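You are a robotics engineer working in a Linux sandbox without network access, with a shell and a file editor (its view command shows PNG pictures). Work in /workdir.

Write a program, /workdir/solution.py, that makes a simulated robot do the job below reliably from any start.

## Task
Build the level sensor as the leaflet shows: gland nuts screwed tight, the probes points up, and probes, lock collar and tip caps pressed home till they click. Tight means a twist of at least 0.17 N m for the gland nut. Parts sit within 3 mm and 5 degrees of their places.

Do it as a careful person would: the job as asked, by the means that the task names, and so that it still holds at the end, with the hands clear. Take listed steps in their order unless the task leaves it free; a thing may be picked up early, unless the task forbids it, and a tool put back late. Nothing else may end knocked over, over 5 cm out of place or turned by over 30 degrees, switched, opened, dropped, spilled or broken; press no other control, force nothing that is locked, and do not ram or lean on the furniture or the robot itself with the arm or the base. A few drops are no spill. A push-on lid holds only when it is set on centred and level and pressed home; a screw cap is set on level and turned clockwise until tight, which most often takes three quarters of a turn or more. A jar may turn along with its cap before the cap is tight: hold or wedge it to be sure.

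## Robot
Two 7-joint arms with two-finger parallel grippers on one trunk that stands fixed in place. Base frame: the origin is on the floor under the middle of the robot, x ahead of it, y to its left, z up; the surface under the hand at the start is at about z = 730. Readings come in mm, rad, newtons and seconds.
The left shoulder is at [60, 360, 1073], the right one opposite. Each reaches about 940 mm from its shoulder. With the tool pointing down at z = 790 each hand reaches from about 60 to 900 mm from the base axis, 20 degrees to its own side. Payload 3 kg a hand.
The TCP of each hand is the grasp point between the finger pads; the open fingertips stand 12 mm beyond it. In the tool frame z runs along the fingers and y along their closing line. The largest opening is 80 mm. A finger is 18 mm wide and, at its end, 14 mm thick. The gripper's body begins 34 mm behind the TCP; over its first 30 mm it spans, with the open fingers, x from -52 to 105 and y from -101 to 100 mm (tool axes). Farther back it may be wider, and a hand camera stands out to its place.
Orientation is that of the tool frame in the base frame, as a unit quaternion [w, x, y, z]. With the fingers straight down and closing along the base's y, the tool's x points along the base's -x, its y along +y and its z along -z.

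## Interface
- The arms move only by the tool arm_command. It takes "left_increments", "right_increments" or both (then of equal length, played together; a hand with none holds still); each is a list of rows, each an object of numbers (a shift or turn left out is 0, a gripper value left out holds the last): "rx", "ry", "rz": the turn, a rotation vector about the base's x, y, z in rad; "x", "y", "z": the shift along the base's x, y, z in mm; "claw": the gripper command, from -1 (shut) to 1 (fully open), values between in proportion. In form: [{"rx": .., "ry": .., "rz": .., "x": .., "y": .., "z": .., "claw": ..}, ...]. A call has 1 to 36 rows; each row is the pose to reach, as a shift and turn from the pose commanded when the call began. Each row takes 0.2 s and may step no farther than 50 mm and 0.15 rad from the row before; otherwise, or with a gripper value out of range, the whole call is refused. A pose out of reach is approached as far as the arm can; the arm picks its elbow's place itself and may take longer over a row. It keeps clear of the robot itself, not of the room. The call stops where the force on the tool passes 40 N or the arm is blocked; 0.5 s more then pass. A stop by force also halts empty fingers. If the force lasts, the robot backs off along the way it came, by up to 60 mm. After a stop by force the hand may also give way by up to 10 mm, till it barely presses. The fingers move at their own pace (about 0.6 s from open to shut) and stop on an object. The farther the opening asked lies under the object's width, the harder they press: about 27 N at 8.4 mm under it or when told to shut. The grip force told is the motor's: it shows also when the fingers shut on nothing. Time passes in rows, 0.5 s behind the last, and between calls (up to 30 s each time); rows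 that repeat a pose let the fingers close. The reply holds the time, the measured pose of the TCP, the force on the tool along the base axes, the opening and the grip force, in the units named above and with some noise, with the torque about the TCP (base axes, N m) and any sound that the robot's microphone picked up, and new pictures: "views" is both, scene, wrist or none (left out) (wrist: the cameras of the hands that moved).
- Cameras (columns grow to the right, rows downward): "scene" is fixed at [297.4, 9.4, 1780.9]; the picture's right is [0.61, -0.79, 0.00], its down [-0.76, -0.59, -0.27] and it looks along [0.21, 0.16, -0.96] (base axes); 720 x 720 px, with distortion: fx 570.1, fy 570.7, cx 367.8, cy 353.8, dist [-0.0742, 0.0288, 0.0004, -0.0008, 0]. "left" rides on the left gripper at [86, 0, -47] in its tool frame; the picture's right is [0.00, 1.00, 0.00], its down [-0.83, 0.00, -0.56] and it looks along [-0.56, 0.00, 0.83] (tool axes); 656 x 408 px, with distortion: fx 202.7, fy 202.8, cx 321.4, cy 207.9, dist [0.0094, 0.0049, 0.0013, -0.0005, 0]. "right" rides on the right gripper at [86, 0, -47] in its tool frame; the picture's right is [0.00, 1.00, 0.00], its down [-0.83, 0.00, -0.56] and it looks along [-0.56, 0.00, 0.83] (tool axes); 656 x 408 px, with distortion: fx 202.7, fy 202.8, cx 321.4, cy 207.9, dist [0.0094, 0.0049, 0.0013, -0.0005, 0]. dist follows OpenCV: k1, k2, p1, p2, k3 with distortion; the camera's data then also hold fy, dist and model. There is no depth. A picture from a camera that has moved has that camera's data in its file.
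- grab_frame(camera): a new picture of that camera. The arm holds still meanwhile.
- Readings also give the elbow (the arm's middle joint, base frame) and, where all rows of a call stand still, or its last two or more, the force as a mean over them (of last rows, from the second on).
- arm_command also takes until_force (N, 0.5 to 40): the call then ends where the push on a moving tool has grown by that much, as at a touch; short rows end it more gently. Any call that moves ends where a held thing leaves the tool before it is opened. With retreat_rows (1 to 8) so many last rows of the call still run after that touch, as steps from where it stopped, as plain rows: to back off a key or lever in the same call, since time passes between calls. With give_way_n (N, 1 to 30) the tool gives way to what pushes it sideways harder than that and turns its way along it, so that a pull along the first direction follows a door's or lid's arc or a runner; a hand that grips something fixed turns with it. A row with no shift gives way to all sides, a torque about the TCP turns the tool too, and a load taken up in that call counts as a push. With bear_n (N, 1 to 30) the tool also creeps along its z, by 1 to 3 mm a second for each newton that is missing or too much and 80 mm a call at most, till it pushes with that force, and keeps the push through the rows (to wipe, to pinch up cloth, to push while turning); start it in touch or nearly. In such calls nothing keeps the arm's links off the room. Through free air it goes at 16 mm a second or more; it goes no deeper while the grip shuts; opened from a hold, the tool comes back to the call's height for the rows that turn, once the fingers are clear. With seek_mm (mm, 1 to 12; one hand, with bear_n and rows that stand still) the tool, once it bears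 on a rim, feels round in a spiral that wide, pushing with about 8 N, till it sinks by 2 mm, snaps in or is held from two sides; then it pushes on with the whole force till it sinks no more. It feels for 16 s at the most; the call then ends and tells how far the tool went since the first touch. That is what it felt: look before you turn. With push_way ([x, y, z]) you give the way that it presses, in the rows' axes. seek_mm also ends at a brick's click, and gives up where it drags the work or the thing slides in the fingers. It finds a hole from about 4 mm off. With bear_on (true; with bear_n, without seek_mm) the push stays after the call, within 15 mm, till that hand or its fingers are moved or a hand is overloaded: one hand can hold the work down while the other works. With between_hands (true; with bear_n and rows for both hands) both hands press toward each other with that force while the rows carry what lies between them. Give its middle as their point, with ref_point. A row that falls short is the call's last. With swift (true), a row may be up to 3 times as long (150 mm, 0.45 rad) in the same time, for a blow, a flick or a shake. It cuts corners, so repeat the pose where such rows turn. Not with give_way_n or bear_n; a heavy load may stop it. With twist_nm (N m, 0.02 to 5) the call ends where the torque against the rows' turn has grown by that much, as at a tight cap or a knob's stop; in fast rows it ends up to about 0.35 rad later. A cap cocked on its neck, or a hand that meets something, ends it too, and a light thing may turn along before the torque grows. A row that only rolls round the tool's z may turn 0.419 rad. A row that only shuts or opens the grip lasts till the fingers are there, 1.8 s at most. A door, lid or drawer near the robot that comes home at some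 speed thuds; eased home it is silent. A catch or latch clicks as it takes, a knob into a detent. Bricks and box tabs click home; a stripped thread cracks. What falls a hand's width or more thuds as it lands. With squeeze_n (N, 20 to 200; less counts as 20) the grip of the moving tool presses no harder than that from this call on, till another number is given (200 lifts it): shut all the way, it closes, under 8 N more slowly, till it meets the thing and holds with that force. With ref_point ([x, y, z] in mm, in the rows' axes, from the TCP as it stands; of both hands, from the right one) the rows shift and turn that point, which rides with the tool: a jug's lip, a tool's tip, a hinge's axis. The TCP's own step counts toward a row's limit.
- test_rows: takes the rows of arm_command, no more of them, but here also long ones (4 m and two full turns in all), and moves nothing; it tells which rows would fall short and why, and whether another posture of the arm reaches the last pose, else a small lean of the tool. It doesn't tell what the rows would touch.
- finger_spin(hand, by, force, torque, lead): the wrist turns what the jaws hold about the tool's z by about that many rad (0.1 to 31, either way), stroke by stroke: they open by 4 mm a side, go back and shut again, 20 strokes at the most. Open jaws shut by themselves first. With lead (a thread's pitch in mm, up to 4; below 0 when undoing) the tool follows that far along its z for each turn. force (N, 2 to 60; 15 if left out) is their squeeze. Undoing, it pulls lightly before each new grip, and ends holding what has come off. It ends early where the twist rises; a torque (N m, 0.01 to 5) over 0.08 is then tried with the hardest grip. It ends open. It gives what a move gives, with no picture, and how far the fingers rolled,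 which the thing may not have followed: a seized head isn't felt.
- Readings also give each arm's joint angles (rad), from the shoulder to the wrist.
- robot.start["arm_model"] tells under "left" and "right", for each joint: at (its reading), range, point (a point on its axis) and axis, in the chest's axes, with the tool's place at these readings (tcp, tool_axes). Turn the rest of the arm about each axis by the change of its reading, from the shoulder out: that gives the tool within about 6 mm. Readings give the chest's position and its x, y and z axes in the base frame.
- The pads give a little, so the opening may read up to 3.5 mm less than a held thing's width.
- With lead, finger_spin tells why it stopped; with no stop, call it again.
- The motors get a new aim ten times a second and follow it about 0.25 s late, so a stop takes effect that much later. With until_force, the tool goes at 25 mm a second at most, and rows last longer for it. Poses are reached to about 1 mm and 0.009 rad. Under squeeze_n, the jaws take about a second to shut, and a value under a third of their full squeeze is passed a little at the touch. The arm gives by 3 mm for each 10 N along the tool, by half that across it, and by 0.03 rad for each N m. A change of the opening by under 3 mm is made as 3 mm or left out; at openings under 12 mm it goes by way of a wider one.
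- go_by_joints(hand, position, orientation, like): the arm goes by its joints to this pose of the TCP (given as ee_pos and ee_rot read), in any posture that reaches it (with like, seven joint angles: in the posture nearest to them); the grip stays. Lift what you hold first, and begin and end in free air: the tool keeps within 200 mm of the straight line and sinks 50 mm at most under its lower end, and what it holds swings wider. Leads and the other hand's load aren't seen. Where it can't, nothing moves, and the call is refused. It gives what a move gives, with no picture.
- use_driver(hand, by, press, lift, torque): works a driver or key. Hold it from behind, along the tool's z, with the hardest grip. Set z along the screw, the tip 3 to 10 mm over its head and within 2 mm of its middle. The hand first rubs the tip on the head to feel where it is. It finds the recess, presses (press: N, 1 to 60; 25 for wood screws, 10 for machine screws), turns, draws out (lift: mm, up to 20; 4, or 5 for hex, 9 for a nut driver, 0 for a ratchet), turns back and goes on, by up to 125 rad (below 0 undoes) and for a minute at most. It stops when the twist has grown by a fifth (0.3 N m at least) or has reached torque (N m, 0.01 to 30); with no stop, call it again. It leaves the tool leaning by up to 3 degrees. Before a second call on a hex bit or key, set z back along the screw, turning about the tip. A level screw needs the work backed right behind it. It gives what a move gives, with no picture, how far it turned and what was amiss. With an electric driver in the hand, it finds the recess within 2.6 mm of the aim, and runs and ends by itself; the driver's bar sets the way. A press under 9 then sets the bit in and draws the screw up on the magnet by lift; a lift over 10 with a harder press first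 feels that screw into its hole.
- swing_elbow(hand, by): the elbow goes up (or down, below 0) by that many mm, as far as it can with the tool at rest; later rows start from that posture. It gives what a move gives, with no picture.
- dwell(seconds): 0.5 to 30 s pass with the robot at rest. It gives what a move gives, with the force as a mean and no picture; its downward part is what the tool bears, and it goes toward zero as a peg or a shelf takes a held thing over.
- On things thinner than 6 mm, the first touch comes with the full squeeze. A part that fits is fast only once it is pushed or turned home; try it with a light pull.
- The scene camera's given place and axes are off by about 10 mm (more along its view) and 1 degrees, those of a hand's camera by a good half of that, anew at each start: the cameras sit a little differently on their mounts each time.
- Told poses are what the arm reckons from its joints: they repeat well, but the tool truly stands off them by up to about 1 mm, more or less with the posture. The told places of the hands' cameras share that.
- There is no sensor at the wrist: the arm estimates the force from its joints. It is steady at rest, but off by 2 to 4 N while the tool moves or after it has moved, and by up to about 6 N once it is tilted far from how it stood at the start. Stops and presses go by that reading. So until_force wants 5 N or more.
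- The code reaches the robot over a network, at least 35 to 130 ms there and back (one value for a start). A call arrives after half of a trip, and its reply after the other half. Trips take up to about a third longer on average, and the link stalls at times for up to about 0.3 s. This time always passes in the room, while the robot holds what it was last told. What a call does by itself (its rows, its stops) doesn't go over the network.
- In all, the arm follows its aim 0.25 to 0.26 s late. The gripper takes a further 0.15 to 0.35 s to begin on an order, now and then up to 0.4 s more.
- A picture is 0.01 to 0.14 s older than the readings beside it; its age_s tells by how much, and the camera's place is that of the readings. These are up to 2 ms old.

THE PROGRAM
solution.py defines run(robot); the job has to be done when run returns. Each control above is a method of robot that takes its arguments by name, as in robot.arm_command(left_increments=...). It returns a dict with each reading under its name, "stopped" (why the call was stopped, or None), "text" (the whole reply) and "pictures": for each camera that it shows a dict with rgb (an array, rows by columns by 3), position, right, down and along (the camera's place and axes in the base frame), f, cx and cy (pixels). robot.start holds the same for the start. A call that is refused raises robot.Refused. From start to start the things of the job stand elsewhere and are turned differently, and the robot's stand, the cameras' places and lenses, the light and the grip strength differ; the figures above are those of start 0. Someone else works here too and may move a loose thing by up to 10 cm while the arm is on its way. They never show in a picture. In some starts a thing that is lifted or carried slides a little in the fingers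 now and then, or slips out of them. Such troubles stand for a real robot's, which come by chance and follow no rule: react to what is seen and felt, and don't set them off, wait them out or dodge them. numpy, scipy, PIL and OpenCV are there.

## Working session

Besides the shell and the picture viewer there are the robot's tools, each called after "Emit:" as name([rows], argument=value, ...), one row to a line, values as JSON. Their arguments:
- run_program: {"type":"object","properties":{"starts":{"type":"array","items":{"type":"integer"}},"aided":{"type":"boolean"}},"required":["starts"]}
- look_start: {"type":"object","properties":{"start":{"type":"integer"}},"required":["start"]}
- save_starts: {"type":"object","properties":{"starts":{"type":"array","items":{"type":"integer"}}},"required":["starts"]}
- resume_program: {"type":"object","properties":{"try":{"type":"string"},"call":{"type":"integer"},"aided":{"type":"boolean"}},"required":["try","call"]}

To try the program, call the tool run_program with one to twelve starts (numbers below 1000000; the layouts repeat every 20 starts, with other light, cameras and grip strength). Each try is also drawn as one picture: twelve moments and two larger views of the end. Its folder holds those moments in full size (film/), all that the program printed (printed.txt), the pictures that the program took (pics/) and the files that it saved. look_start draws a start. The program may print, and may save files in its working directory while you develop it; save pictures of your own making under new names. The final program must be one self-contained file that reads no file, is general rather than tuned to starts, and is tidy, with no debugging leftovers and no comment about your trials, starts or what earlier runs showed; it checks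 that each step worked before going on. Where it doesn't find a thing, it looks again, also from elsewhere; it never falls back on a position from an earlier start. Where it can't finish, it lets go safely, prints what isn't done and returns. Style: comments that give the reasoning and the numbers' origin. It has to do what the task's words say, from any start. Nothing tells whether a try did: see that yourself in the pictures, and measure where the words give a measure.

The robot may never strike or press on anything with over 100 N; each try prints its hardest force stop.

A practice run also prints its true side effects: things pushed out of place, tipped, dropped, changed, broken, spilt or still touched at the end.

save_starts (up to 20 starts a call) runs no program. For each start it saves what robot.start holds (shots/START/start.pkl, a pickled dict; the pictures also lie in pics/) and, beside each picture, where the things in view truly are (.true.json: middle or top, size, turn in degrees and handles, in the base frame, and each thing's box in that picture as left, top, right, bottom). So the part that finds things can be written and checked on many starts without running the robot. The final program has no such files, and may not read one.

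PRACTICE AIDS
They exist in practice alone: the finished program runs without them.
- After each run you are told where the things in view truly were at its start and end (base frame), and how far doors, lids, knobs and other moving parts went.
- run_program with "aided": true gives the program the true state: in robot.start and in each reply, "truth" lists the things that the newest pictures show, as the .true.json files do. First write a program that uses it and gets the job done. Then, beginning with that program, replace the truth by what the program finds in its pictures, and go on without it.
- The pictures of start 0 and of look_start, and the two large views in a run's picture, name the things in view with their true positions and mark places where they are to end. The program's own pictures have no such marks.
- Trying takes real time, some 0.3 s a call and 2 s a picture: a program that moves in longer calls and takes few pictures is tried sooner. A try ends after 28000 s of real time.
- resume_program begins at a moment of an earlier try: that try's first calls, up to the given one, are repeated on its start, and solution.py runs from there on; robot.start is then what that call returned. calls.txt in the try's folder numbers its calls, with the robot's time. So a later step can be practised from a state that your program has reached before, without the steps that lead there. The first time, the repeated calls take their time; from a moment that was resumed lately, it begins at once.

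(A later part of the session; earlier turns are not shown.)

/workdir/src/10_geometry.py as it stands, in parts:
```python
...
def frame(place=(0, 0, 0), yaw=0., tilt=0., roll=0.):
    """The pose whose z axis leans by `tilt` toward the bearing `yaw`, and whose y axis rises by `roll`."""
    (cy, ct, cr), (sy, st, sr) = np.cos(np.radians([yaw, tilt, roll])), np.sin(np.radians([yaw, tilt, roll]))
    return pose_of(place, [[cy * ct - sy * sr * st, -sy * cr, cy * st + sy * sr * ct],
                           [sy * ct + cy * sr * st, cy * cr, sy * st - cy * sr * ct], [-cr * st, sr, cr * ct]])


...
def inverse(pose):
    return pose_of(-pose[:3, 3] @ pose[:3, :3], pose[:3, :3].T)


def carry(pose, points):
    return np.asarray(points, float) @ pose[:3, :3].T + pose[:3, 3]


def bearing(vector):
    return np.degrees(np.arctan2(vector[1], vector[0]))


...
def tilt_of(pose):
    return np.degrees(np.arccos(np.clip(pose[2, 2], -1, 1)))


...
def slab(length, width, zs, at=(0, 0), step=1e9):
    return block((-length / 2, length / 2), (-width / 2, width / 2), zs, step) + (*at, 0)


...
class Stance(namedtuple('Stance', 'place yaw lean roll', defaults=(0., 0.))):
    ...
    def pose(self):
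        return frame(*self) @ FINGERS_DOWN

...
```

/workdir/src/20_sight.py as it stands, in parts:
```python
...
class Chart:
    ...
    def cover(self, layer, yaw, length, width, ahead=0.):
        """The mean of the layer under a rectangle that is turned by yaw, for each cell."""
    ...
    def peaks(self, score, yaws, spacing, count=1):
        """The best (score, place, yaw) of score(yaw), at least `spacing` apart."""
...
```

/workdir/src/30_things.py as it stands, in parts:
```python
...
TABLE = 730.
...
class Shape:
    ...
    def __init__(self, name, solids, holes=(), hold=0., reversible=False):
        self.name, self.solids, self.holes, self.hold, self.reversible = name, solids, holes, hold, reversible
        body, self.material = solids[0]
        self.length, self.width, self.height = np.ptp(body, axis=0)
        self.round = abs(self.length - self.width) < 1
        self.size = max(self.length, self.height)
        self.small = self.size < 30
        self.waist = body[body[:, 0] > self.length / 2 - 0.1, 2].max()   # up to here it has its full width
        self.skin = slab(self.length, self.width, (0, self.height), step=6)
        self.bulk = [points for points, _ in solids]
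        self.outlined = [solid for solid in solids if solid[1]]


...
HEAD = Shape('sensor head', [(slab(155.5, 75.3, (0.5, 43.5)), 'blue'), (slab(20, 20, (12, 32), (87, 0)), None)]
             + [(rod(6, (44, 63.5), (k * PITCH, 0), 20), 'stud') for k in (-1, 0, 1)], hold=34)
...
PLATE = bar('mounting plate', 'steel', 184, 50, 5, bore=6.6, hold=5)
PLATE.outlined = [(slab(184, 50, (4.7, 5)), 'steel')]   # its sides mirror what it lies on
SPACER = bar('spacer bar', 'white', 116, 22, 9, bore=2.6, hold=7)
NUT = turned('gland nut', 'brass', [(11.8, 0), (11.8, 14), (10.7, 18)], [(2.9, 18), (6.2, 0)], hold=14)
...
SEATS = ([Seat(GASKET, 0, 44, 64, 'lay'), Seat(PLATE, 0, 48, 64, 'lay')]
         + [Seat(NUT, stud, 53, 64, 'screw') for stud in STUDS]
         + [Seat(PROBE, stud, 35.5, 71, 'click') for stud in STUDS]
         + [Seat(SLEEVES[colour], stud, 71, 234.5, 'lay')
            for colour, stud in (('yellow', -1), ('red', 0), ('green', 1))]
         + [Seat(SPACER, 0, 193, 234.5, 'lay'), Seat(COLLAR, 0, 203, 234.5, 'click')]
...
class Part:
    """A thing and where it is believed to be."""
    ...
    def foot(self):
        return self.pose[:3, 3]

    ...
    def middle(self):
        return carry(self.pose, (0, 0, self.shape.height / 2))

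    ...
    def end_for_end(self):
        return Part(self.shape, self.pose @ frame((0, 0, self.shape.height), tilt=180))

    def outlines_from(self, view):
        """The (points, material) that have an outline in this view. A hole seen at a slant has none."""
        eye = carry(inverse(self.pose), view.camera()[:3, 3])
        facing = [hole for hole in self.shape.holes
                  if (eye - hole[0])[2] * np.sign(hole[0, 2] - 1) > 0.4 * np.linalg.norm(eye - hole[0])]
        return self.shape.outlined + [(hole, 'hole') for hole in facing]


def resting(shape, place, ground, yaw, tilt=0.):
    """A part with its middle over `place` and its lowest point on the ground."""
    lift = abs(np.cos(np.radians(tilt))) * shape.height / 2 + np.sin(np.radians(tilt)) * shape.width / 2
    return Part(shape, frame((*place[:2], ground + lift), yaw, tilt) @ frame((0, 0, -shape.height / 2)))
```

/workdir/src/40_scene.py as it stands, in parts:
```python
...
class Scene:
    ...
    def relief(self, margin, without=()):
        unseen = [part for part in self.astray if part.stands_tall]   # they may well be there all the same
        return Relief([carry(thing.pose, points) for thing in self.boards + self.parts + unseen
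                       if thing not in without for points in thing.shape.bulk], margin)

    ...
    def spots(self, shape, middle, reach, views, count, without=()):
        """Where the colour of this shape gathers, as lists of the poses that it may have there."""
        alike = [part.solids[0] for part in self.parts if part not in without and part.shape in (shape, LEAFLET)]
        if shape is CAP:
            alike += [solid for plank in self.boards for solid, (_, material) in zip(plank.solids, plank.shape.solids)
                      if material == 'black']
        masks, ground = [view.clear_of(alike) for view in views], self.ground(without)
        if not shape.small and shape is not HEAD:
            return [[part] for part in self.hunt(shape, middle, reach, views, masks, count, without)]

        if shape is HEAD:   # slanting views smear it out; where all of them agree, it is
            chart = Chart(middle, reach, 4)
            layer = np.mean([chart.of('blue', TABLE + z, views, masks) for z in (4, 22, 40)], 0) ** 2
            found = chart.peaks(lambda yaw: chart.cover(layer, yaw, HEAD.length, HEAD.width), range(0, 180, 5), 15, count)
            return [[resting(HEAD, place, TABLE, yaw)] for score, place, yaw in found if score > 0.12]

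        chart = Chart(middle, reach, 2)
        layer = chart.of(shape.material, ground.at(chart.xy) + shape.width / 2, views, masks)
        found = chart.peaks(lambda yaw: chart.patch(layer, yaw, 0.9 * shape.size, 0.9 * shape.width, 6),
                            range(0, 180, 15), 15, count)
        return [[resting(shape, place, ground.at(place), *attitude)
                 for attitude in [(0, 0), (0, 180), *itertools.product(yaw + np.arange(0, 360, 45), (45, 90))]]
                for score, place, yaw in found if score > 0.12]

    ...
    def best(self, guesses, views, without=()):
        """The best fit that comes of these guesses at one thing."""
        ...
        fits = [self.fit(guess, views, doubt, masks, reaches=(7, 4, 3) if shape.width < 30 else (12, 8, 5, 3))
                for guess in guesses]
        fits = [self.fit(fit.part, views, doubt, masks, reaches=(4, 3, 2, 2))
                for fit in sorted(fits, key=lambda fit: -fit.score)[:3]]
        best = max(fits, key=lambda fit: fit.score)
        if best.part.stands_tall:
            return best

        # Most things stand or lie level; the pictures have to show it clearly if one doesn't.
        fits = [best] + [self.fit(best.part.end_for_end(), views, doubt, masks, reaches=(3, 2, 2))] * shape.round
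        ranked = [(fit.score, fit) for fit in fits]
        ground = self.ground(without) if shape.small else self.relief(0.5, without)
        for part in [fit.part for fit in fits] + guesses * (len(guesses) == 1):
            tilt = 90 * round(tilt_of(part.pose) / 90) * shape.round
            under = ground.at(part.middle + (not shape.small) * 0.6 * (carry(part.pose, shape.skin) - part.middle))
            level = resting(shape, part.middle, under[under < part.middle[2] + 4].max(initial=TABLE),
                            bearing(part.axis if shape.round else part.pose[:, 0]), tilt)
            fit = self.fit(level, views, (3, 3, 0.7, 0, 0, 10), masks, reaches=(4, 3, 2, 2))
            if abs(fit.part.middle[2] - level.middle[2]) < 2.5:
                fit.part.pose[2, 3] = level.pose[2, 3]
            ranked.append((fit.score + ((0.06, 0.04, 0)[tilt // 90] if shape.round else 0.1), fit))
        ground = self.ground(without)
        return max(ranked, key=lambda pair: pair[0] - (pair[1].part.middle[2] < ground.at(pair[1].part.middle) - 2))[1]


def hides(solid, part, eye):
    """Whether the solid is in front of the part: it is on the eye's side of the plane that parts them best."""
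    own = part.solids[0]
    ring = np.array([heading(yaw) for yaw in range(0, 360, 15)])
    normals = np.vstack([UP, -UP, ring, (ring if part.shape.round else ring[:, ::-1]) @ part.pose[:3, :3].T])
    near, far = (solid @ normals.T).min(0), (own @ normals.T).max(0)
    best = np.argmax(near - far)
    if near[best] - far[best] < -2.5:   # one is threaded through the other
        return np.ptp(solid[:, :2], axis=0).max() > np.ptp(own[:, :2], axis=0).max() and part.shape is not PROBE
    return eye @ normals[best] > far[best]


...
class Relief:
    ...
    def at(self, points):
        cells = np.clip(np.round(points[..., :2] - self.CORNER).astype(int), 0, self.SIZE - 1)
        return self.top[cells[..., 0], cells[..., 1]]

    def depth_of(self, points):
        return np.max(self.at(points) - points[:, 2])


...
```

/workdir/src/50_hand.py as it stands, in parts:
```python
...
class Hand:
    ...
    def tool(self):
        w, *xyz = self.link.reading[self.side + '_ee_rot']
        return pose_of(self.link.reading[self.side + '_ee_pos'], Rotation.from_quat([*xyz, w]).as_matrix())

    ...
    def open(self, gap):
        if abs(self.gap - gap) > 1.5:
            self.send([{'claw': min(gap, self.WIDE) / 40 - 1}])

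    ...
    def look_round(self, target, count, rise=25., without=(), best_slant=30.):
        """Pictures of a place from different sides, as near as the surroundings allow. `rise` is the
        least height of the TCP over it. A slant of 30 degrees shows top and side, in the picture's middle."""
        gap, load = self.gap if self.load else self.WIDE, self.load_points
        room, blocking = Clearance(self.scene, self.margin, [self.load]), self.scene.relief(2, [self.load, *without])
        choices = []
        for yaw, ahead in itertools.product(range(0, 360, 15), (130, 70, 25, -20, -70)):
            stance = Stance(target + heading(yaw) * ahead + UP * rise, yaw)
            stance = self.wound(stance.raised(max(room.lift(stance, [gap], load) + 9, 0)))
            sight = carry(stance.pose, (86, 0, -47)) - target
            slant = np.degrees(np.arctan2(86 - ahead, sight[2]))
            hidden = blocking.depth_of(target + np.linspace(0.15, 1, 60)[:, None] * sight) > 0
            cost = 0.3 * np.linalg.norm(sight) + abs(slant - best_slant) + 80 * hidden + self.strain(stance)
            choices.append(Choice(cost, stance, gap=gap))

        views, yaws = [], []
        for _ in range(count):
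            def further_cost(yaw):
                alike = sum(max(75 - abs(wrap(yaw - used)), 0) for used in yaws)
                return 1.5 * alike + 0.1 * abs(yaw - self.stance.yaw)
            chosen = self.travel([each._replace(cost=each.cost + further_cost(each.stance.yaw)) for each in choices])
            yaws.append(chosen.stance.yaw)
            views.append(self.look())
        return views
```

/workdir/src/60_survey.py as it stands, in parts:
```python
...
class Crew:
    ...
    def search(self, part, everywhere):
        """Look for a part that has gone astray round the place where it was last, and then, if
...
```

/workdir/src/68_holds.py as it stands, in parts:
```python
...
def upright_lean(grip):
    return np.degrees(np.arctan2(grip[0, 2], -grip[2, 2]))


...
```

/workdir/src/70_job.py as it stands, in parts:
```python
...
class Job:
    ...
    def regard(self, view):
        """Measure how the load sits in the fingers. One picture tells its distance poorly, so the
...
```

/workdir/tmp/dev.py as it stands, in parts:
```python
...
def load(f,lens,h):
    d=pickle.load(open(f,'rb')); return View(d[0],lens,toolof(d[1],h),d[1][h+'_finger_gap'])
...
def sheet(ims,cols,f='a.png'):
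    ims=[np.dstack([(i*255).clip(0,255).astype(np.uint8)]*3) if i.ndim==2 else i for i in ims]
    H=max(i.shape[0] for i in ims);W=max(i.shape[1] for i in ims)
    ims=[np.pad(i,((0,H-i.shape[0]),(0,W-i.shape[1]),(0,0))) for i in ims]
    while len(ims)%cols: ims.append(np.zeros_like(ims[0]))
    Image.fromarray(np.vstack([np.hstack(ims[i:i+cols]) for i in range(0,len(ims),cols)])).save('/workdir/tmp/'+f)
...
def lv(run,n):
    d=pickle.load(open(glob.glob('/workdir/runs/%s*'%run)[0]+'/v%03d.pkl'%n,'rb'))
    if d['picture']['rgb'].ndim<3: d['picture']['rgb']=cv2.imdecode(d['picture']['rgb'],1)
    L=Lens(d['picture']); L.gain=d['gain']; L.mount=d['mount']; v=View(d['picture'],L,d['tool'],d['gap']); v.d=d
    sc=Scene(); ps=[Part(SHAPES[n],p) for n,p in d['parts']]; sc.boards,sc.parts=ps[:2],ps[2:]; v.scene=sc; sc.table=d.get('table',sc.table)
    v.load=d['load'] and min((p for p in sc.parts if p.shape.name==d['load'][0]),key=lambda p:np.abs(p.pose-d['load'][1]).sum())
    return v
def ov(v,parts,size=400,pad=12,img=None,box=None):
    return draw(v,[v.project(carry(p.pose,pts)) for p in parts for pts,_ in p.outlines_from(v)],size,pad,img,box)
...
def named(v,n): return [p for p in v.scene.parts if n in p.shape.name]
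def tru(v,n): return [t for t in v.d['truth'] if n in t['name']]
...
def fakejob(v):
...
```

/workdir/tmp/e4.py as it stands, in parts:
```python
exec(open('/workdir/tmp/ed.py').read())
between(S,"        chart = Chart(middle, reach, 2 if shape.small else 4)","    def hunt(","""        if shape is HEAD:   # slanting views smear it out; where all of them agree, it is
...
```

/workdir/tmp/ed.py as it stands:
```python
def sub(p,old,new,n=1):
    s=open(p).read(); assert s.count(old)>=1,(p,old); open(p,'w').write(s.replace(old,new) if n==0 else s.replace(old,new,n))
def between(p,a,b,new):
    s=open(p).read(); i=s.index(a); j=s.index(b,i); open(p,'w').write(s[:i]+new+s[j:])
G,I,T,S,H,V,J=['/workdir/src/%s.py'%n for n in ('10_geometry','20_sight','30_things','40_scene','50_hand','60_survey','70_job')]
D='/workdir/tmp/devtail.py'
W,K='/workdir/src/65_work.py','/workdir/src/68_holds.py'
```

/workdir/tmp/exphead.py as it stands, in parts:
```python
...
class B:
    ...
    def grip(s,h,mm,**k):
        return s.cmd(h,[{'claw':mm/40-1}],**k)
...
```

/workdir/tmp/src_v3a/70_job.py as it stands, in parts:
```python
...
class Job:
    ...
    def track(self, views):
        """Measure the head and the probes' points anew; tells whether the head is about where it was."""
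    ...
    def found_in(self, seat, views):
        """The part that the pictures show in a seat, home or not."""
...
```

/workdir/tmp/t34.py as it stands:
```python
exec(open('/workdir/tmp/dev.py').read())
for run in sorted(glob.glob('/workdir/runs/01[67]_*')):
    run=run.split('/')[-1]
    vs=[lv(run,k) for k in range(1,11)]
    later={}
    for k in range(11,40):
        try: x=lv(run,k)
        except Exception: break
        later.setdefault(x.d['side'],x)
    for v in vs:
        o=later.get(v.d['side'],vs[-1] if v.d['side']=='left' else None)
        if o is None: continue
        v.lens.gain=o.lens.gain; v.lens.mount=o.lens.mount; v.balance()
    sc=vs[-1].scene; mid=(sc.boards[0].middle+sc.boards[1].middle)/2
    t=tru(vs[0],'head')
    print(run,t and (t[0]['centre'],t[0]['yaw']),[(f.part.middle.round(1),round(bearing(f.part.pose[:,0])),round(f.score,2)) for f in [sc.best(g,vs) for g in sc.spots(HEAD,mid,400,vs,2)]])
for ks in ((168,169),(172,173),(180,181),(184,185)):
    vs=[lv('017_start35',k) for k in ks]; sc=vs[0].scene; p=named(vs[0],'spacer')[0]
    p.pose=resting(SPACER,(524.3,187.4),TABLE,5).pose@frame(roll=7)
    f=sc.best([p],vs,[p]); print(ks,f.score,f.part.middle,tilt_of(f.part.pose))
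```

```bash
cd /workdir; cat > tmp/e5.py <<'EOF'
exec(open('/workdir/tmp/ed.py').read())
between(S,"        # Most things stand or lie level;","def hides(",'''        # Most things stand or lie level; the pictures have to show it clearly if one doesn't.
        fits = [best]
        if shape.round:
            fits.append(self.fit(best.part.end_for_end(), views, doubt, masks, reaches=(3, 2, 2)))
        ranked, ground = [(fit.score, fit) for fit in fits], self.ground(without)
        props = ground if shape.small else self.relief(0.5, without)
        for part in [fit.part for fit in fits] + (guesses if len(guesses) == 1 else []):
            tilt = 90 * round(tilt_of(part.pose) / 90) if shape.round else 0
            under = props.at(part.middle + (0 if shape.small else 0.6) * (carry(part.pose, shape.skin) - part.middle))
            level = resting(shape, part.middle, under[under < part.middle[2] + 4].max(initial=TABLE),
                            bearing(part.axis if shape.round else part.pose[:, 0]), tilt)
            fit = self.fit(level, views, (3, 3, 0.7, 0, 0, 10), masks, reaches=(4, 3, 2, 2))
            if abs(fit.part.middle[2] - level.middle[2]) < 2.5:
                fit.part.pose[2, 3] = level.pose[2, 3]
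            ranked.append((fit.score + ({0: 0.06, 90: 0.04, 180: 0}[tilt] if shape.round else 0.1), fit))
        return max(ranked, key=lambda pair: pair[0] - (pair[1].part.middle[2] < ground.at(pair[1].part.middle) - 2))[1]


''')
sub(S,"""            found = chart.peaks(lambda yaw: chart.cover(layer, yaw, HEAD.length, HEAD.width), range(0, 180, 5), 15, count)
""","""            found = chart.peaks(lambda yaw: chart.cover(layer, yaw, HEAD.length, HEAD.width),
                                range(0, 180, 5), 15, count)
""")
EOF
python tmp/e5.py; time python tmp/t34.py; awk 'length>120' src/*.py
```

```text
016_start23 ([666.0, 179.0, 762.0], 1.0) [(array([656.9, 180.2, 751.5]), 1, np.float64(0.63)), (array([656.9, 180.2, 751.5]), 1, np.float64(0.63))]
016_start24 ([625.0, 45.0, 762.0], 172.0) [(array([634.3,  43.8, 751.5]), 172, np.float64(0.63)), (array([634.5,  43.8, 751.5]), 172, np.float64(0.63))]
016_start25 ([632.0, 216.0, 762.0], 162.0) [(array([639.7, 212.9, 751.5]), 161, np.float64(0.56)), (array([639.7, 212.9, 751.5]), 161, np.float64(0.56))]
016_start29 ([527.0, 227.0, 762.0], -152.0) [(array([535.8, 233.6, 751.5]), 28, np.float64(0.62)), (array([535.8, 233.6, 751.5]), 28, np.float64(0.62))]
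016_start30 ([565.0, 301.0, 762.0], 53.0) [(array([560.2, 293.6, 751.5]), 54, np.float64(0.37)), (array([560.2, 293.6, 751.5]), 54, np.float64(0.37))]
016_start31 ([639.0, 162.0, 762.0], -38.0) [(array([631.7, 168.9, 751.5]), 142, np.float64(0.62)), (array([631.7, 168.9, 751.5]), 142, np.float64(0.62))]
016_start32 ([571.0, 372.0, 762.0], -57.0) [(array([566. , 380.5, 751.5]), 123, np.float64(0.54)), (array([566. , 380.5, 751.5]), 123, np.float64(0.54))]
016_start33 ([515.0, 194.0, 762.0], 3.0) [(array([503.7, 194.4, 751.5]), 2, np.float64(0.54)), (array([503.7, 194.4, 751.5]), 2, np.float64(0.54))]
016_start35 ([648.0, 229.0, 762.0], 40.0) [(array([642.3, 222. , 751.5]), 41, np.float64(0.55)), (array([642.3, 222. , 751.5]), 41, np.float64(0.55))]
016_start36 ([655.0, 261.0, 762.0], 45.0) [(array([648.9, 255.3, 751.5]), 46, np.float64(0.56)), (array([648.4, 255. , 751.5]), 46, np.float64(0.57))]
016_start38 ([625.0, 140.0, 762.0], 25.0) [(array([616.7, 135.5, 751.5]), 25, np.float64(0.65)), (array([616.7, 135.5, 751.5]), 25, np.float64(0.65))]
016_start39 ([618.0, 357.0, 762.0], 166.0) [(array([626.8, 354.9, 751.5]), 166, np.float64(0.54)), (array([626.8, 354.9, 751.5]), 166, np.float64(0.54))]
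017_start23 ([666.0, 179.0, 762.0], 1.0) [(array([657. , 180.2, 751.5]), 1, np.float64(0.64)), (array([657. , 180.2, 751.5]), 1, np.float64(0.64))]
017_start25 ([632.0, 216.0, 762.0], 162.0) [(array([639.1, 213.1, 751.5]), 161, np.float64(0.56)), (array([639.1, 213.1, 751.5]), 161, np.float64(0.56))]
017_start29 ([527.0, 227.0, 762.0], -152.0) [(array([536.4, 233.3, 751.5]), 28, np.float64(0.6)), (array([536.4, 233.3, 751.5]), 28, np.float64(0.6))]
017_start35 ([648.0, 229.0, 762.0], 40.0) [(array([642.1, 221.9, 751.5]), 40, np.float64(0.53)), (array([642.1, 221.8, 751.5]), 40, np.float64(0.53))]
(168, 169) 0.6066241214673749 [529.73 182.91 734.5 ] 0.0
(172, 173) 0.7275703443571772 [525.65 186.59 742.1 ] 3.044211590353473
(180, 181) 0.795020857869323 [523.44 186.14 736.68] 28.63303166729923
(184, 185) 0.7658429957679873 [522.96 186.25 737.65] 26.631201966158255
real	0m21.708s
user	0m22.105s
sys	0m0.544s
```

```bash
cd /workdir; cat > tmp/t35.py <<'EOF'
exec(open('/workdir/tmp/dev.py').read())
ims=[]
for ks in ((168,169),(172,173),(180,181),(184,185)):
    vs=[lv('017_start35',k) for k in ks]; sc=vs[0].scene; p=named(vs[0],'spacer')[0]
    print(tru(vs[0],'spacer'))
    p.pose=resting(SPACER,(524.3,187.4),TABLE,5).pose@frame(roll=7)
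    f=sc.best([p],vs,[p]); print(ks,f.score,f.part.middle,tilt_of(f.part.pose))
    for v in vs: ims.append(ov(v,[f.part],380,30))
sheet(ims,4)
EOF
python tmp/t35.py
```

```text
[{'name': 'spacer bar', 'centre': [524.0, 188.0, 734.0], 'size': [116.0, 22.0, 9.0], 'yaw': 5.0, 'tilt': 180, 'foot_top_z': [730.0, 739.0]}]
(168, 169) 0.6066241214673749 [529.73 182.91 734.5 ] 0.0
[{'name': 'spacer bar', 'centre': [524.0, 188.0, 734.0], 'size': [116.0, 22.0, 9.0], 'yaw': 5.0, 'tilt': 180, 'foot_top_z': [730.0, 739.0]}]
(172, 173) 0.7275703443571772 [525.65 186.59 742.1 ] 3.044211590353473
[{'name': 'spacer bar', 'centre': [524.0, 188.0, 734.0], 'size': [116.0, 22.0, 9.0], 'yaw': 5.0, 'tilt': 180, 'foot_top_z': [730.0, 739.0]}]
(180, 181) 0.795020857869323 [523.44 186.14 736.68] 28.63303166729923
[{'name': 'spacer bar', 'centre': [524.0, 188.0, 734.0], 'size': [116.0, 22.0, 9.0], 'yaw': 5.0, 'tilt': 180, 'foot_top_z': [730.0, 739.0]}]
(184, 185) 0.7658429957679873 [522.96 186.25 737.65] 26.631201966158255
```

View /workdir/tmp/a.png

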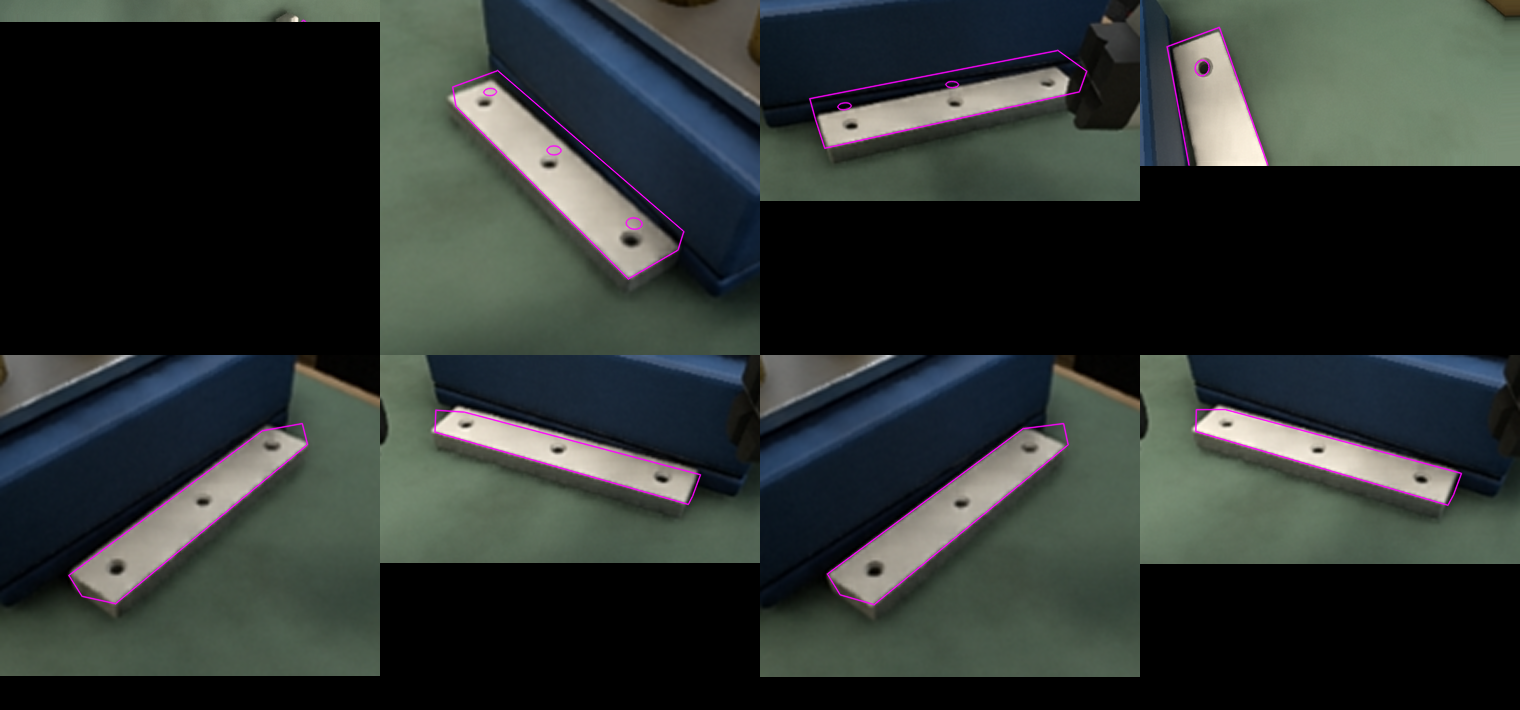

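```bash
cd /workdir; cat > tmp/t36.py <<'EOF'
exec(open('/workdir/tmp/dev.py').read())
import re
full=SPACER.outlined; top=[(slab(116,22,(8.7,9)),'white')]
ims=[]
for run in sorted(glob.glob('/workdir/runs/017_*')):
    L=open(run+'/log.txt').read().split('\n'); run=run.split('/')[-1]
    looks=[]
    for l in L:
        m=re.search(r'look v(\d+)',l)
        if m: looks.append(int(m.group(1)))
        if ('best' in l and 'spacer' in l):
            ks=looks[-2:]
            if ks[0]>190: continue
            vs=[lv(run,k) for k in ks]; sc=vs[0].scene; ps=named(vs[0],'spacer')
            if not ps: continue
            p=ps[0]; t=tru(vs[0],'spacer')
            out=[]
            for o in (full,top):
                SPACER.outlined=o
                f=sc.best([p],vs,[p]); out.append('%.2f %s t%.0f'%(f.score,f.part.middle-t[0]['centre'] if t else '',tilt_of(f.part.pose)))
            print(run,ks,*out)
            if len(ims)<16: ims+= [ov(v,[f.part],300,20) for v in vs]
sheet(ims,4)
EOF
python tmp/t36.py; grep -h -A12 "take spacer" runs/017_start2[359]/log.txt | grep "regard\|found_in\|look" 
```

```text
017_start25 [104, 105] 0.81 [-0.76  0.5   0.5 ] t0 0.85 [-0.74  0.28  0.5 ] t0
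017_start29 [126, 127] 0.68 [-0.17  0.47  0.5 ] t0 0.70 [-0.36  0.47  0.5 ] t0
017_start35 [159, 160] 0.72 [ 0.19 -0.61  0.5 ] t0 0.81 [ 0.15 -0.6   0.5 ] t0
017_start35 [168, 169] 0.53 [ 1.29 -0.3   0.5 ] t0 0.74 [ 0.67 -0.12  0.5 ] t0
017_start35 [172, 173] 0.50 [ 15.64 -11.6    0.5 ] t0 0.54 [ 0.71 -1.57  0.5 ] t0
017_start35 [180, 181] 0.47 [ 0.44 -0.14  0.5 ] t0 0.72 [ 0.36 -0.31  0.5 ] t0
017_start35 [184, 185] 0.77 [-1.   -1.72  3.33] t28 0.69 [ 0.36 -0.58  0.5 ] t0
017_start35 [186, 187] 0.74 [-0.89 -0.85  6.06] t17 0.70 [ 0.34 -0.13  0.5 ] t0
017_start35 [188, 189] 0.78 [-0.05 -0.42  8.58] t4 0.69 [ 0.4  -0.18  0.5 ] t0
017_start35 [190, 191] 0.79 [ 0.23 -1.05  4.34] t25 0.74 [ 0.22 -0.48  0.5 ] t0
1588.2 #971   look v198 right [ 475.4  188.6 1002.8] 179 -0 q [ 0.4  0.6  0.7  1.5 -0.4  1.1 -2. ]
1588.2 #971   regard steady 0.68 z 0.68 free 0.70 dfoot [-0.6 -0.1  0. ] dlean 0.5 err [-1.   0.8 -0.3] truetilt 7
1603.4 #983   look v199 right [ 449.   110.1 1020. ] 180 0 q [ 0.2  0.3  0.7  1.9 -0.2  1.  -2.1]
1606.5 #986   look v200 right [ 468.1  133.2 1019.9] 105 0 q [ 0.4  0.4  0.5  1.8 -0.2  1.1 -0.8]
1338.5 #641   look v107 right [ 525.2  219.2 1002.1] 177 -0 q [ 0.3  0.9  0.9  1.2 -0.7  1.4 -1.9]
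1338.5 #641   regard steady 0.60 z 0.66 free 0.67 dfoot [0.1 0.4 2. ] dlean 0.3 err [-1.6 -0.2 -0.3] truetilt 0
1353.4 #653   look v108 right [ 498.   137.7 1019.8] 180 -0 q [-0.   0.7  1.1  1.6 -0.6  1.2 -1.9]
1356.4 #656   look v109 right [ 515.2  160.6 1019.8] 105 -0 q [ 0.2  0.6  0.8  1.5 -0.5  1.2 -0.7]
1246.8 #708   look v129 right [ 422.9  292.3 1009.3] 178 1 q [ 0.6  0.8  0.7  1.2 -0.5  1.3 -1.8]
1246.8 #708   regard steady 0.68 z 0.70 free 0.71 dfoot [-0.3 -0.3 -0. ] dlean 0.5 err [-0.4 -0.5  0.3] truetilt 6
1261.2 #720   look v130 right [ 393.6  211.5 1020.6] 180 0 q [ 0.4  0.5  0.8  1.7 -0.4  1.1 -1.9]
1264.5 #723   look v131 right [ 413.5  236.5 1019.9] 105 -0 q [ 0.6  0.6  0.6  1.5 -0.3  1.2 -0.6]
```

View /workdir/tmp/a.png

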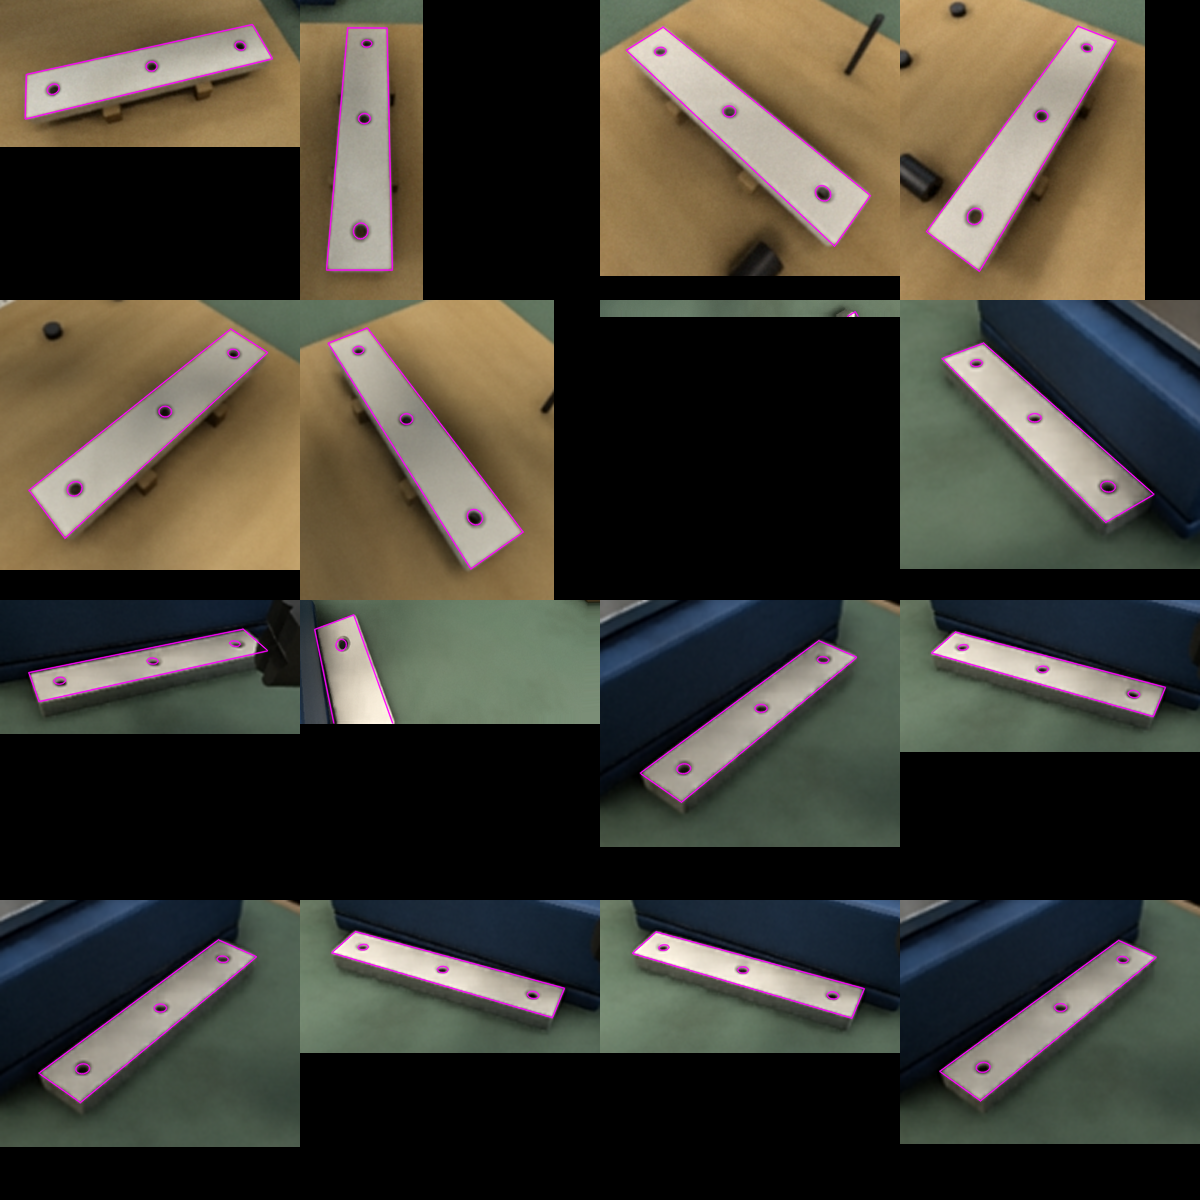

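```bash
cd /workdir; cat > tmp/e6.py <<'EOF'
exec(open('/workdir/tmp/ed.py').read())
sub(T,"""PLATE.outlined = [(slab(184, 50, (4.7, 5)), 'steel')]   # its sides mirror what it lies on
""","")
sub(T,"""        self.outlined = [solid for solid in solids if solid[1]]
""","")
sub(T,"""        return self.shape.outlined + [(hole, 'hole') for hole in facing]
""","""        solids = [solid for solid in self.shape.solids if solid[1]]
        if self.shape in (PLATE, SPACER):   # their sides are as dull as the table; only the face that looks up is light
            (body, material), axis = solids[0], np.argmax(abs(self.pose[2, :3]))
            heights = body[:, axis] * self.pose[2, axis]
            solids = [(body[heights > heights.mean()], material)]
        return solids + [(hole, 'hole') for hole in facing]
""")
sub(H,"""            hidden = blocking.depth_of(target + np.linspace(0.15, 1, 60)[:, None] * sight) > 0
""","""            hidden = slant < -3 or blocking.depth_of(target + np.linspace(0.15, 1, 60)[:, None] * sight) > 0
""")
EOF
python tmp/e6.py; grep -n "outlined" src/*.py; cat > tmp/t37.py <<'EOF'
exec(open('/workdir/tmp/dev.py').read())
ims=[]
for run,k in (('017_start23',198),('017_start25',107),('017_start29',129)):
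    v=lv(run,k); j=fakejob(v); h=j.hand
    j.link.reading=dict(j.link.reading); 
    q=Rotation.from_matrix(v.tool[:3,:3]).as_quat(); j.link.reading[h.side+'_ee_pos']=v.tool[:3,3]; j.link.reading[h.side+'_ee_rot']=[q[3],*q[:3]]
    h.load=v.load; h.grip=inverse(v.tool)@v.load.pose; h.offers=1
    ims.append(ov(v,[v.load],380,20))
    g=h.grip.copy(); j.regard(v); t=tru(v,'spacer')
    print(run,h.load.middle-t[0]['centre'],tilt_of(h.load.pose),t, upright_lean(h.grip)-upright_lean(g))
    ims.append(ov(v,[h.load],380,20))
    for kk in (k+1,k+2):
        v=lv(run,kk); p=named(v,'spacer')[0]; f=v.scene.fit(p,[v],(1,1,2,1,1,1),reaches=(4,3,2,2)); t=tru(v,'spacer'); print('   ',f.score,f.part.middle-t[0]['centre']); ims.append(ov(v,[f.part],380,20))
sheet(ims,4)
EOF
python tmp/t37.py
```

```text
017_start23 [-0.35  0.81 -0.32] 1.568539440310974 [{'name': 'spacer bar', 'centre': [476.0, 188.0, 996.0], 'size': [116.0, 22.0, 9.0], 'yaw': -1.0, 'tilt': 7, 'foot_top_z': [990.0, 1002.0]}] 0.4899870414611245
    0.5804904674560354 [-0.1   0.54  2.53]
    0.41682568034143697 [ 0.27 -1.04  0.43]
017_start25 [-1.55 -0.2  -0.69] 1.0344416264403538 [{'name': 'spacer bar', 'centre': [527.0, 219.0, 994.0], 'size': [116.0, 22.0, 9.0], 'yaw': -3.0, 'tilt': 0, 'foot_top_z': [989.0, 998.0]}] 0.800801005054625
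    0.661810281710484 [-1.35 -0.59 -0.64]
    0.7216743884984753 [-0.69 -1.01  0.39]
017_start29 [ 0.12 -0.47  0.28] 1.915334696766775 [{'name': 'spacer bar', 'centre': [423.0, 293.0, 996.0], 'size': [116.0, 22.0, 9.0], 'yaw': -2.0, 'tilt': 6, 'foot_top_z': [990.0, 1002.0]}] 0.5351191903828549
    0.591661403517495 [-0.84  0.25  2.61]
    0.3925194951316636 [-0.46 -0.74  0.58]
```

View /workdir/tmp/a.png

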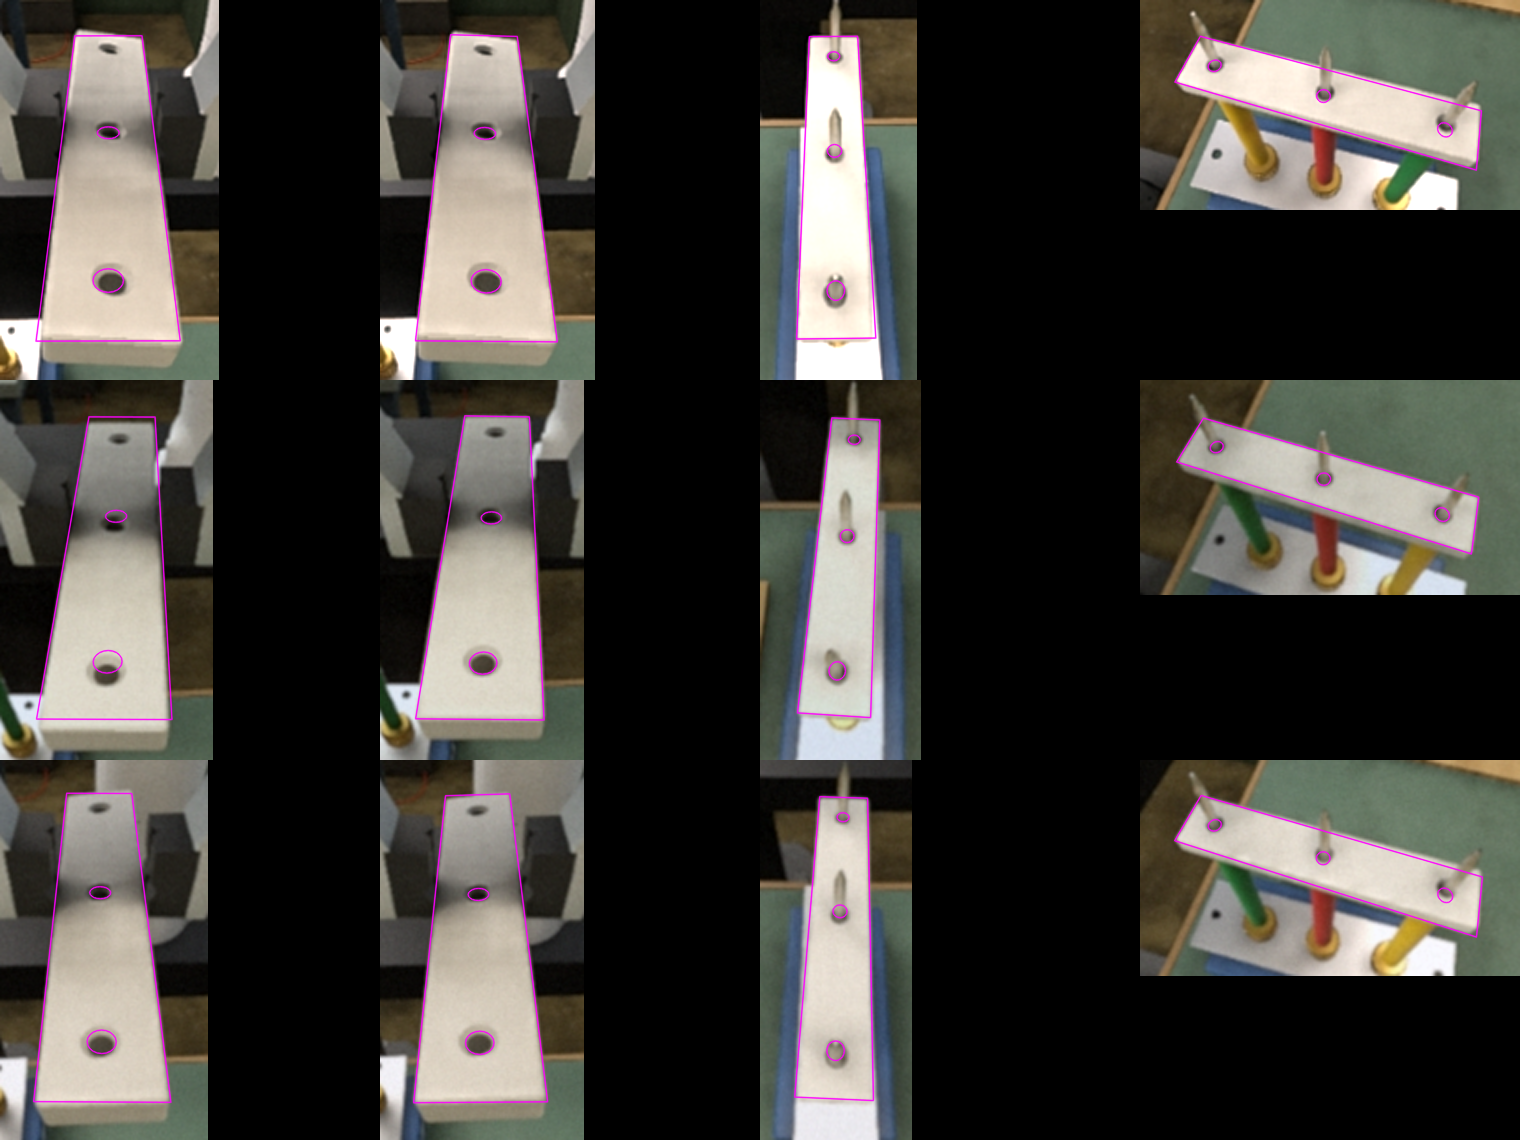

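```bash
cd /workdir; cat > tmp/t38.py <<'EOF'
exec(open('/workdir/tmp/dev.py').read())
import re
orig=Part.outlines_from
def variant(mode):
    def f(self,view):
        o=orig(self,view)
        if self.shape is SPACER:
            if mode=='full': o=[self.shape.solids[0]]+o[1:]
            if mode=='both': o=[self.shape.solids[0]]+o
        return o
    return f
seat=[s for s in SEATS if s.shape is SPACER][0]
for mode in ('full','top','both'):
    Part.outlines_from=variant(mode); print(mode)
    for run,k in (('017_start23',198),('017_start25',107),('017_start29',129)):
        vs=[lv(run,k+1),lv(run,k+2)]; j=fakejob(vs[0]); j.work.track(vs); p=j.work.found_in(seat,vs); t=tru(vs[0],'spacer')
        print('  built',run,p and (p.middle-t[0]['centre'],p.foot[2]-TABLE-seat.foot,tilt_of(p.pose)),j.scene.fit(p,vs,(.1,.1,.1,0,0,0),reaches=(2,)).score)
    for run,ks in (('017_start25',[104,105]),('017_start29',[126,127]),('017_start35',[159,160]),*[('017_start35',[k,k+1]) for k in (168,172,180,184,186,188,190)]):
        vs=[lv(run,k) for k in ks]; sc=vs[0].scene; p=named(vs[0],'spacer')[0]; t=tru(vs[0],'spacer')
        f=sc.best([p],vs,[p]); print('  ',ks,'%.2f %s t%.0f'%(f.score,f.part.middle-t[0]['centre'] if t else '',tilt_of(f.part.pose)))
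EOF
python tmp/t38.py
```

```text
full
  built 017_start23 (array([0.22, 0.48, 0.04]), np.float64(-0.4615466553107126), np.float64(0.2969688937561486)) 0.5956869509885957
  built 017_start25 (array([-0.95, -0.57, -0.04]), np.float64(-0.5387287046886513), np.float64(0.32844882957505167)) 0.6889318024236696
  built 017_start29 (array([-0.83,  0.54,  0.55]), np.float64(0.05544496854167846), np.float64(0.9629545571213242)) 0.6146531274822612
   [104, 105] 0.81 [-0.76  0.5   0.5 ] t0
   [126, 127] 0.68 [-0.17  0.47  0.5 ] t0
   [159, 160] 0.72 [ 0.19 -0.61  0.5 ] t0
   [168, 169] 0.53 [ 1.29 -0.3   0.5 ] t0
   [172, 173] 0.50 [ 15.64 -11.6    0.5 ] t0
   [180, 181] 0.47 [ 0.44 -0.14  0.5 ] t0
   [184, 185] 0.77 [-1.   -1.72  3.33] t28
   [186, 187] 0.74 [-0.89 -0.85  6.06] t17
   [188, 189] 0.78 [-0.05 -0.42  8.58] t4
   [190, 191] 0.79 [ 0.23 -1.05  4.34] t25
top
  built 017_start23 (array([ 0.04,  0.29, -0.1 ]), np.float64(-0.601117657259806), np.float64(0.3210676093290114)) 0.5935338353713504
  built 017_start25 (array([-1.15, -0.61, -0.29]), np.float64(-0.7908440452841887), np.float64(0.5975195906502143)) 0.6883050980098105
  built 017_start29 (array([-0.92,  0.21,  0.65]), np.float64(0.1555994338865503), np.float64(1.5466310675658377)) 0.503354976944322
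   [104, 105] 0.85 [-0.72  0.28  0.5 ] t0
   [126, 127] 0.71 [-0.35  0.47  0.5 ] t0
   [159, 160] 0.83 [ 0.16 -0.59  0.5 ] t0
   [168, 169] 0.75 [0.33 0.12 0.5 ] t0
   [172, 173] 0.79 [ 0.61 -0.79  0.5 ] t0
   [180, 181] 0.71 [ 0.36 -0.14  0.5 ] t0
   [184, 185] 0.70 [ 0.39 -0.4   0.5 ] t0
   [186, 187] 0.71 [0.37 0.1  0.5 ] t0
   [188, 189] 0.70 [0.45 0.06 0.5 ] t0
   [190, 191] 0.74 [ 0.23 -0.32  0.5 ] t0
both
  built 017_start23 (array([ 0.08,  0.4 , -0.06]), np.float64(-0.5638307262111084), np.float64(0.41420326850265143)) 0.6127905422162584
  built 017_start25 (array([-1.17, -0.56, -0.22]), np.float64(-0.717517961749536), np.float64(0.9648801811727645)) 0.7133084949084415
  built 017_start29 (array([-0.93,  0.43,  0.55]), np.float64(0.04899108529946261), np.float64(1.4516541352801358)) 0.5840763300181326
   [104, 105] 0.84 [-0.73  0.4   0.5 ] t0
   [126, 127] 0.71 [-0.25  0.48  0.5 ] t0
   [159, 160] 0.79 [ 0.17 -0.59  0.5 ] t0
   [168, 169] 0.63 [ 0.92 -0.19  0.5 ] t0
   [172, 173] 0.35 [ 13.6  -11.92   0.5 ] t0
   [180, 181] 0.59 [ 0.37 -0.08  0.5 ] t0
   [184, 185] 0.59 [ 0.58 -1.56  7.14] t36
   [186, 187] 0.48 [0.32 0.09 0.5 ] t0
   [188, 189] 0.48 [0.34 0.02 0.5 ] t0
   [190, 191] 0.62 [ 0.19 -0.28  0.5 ] t0
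```

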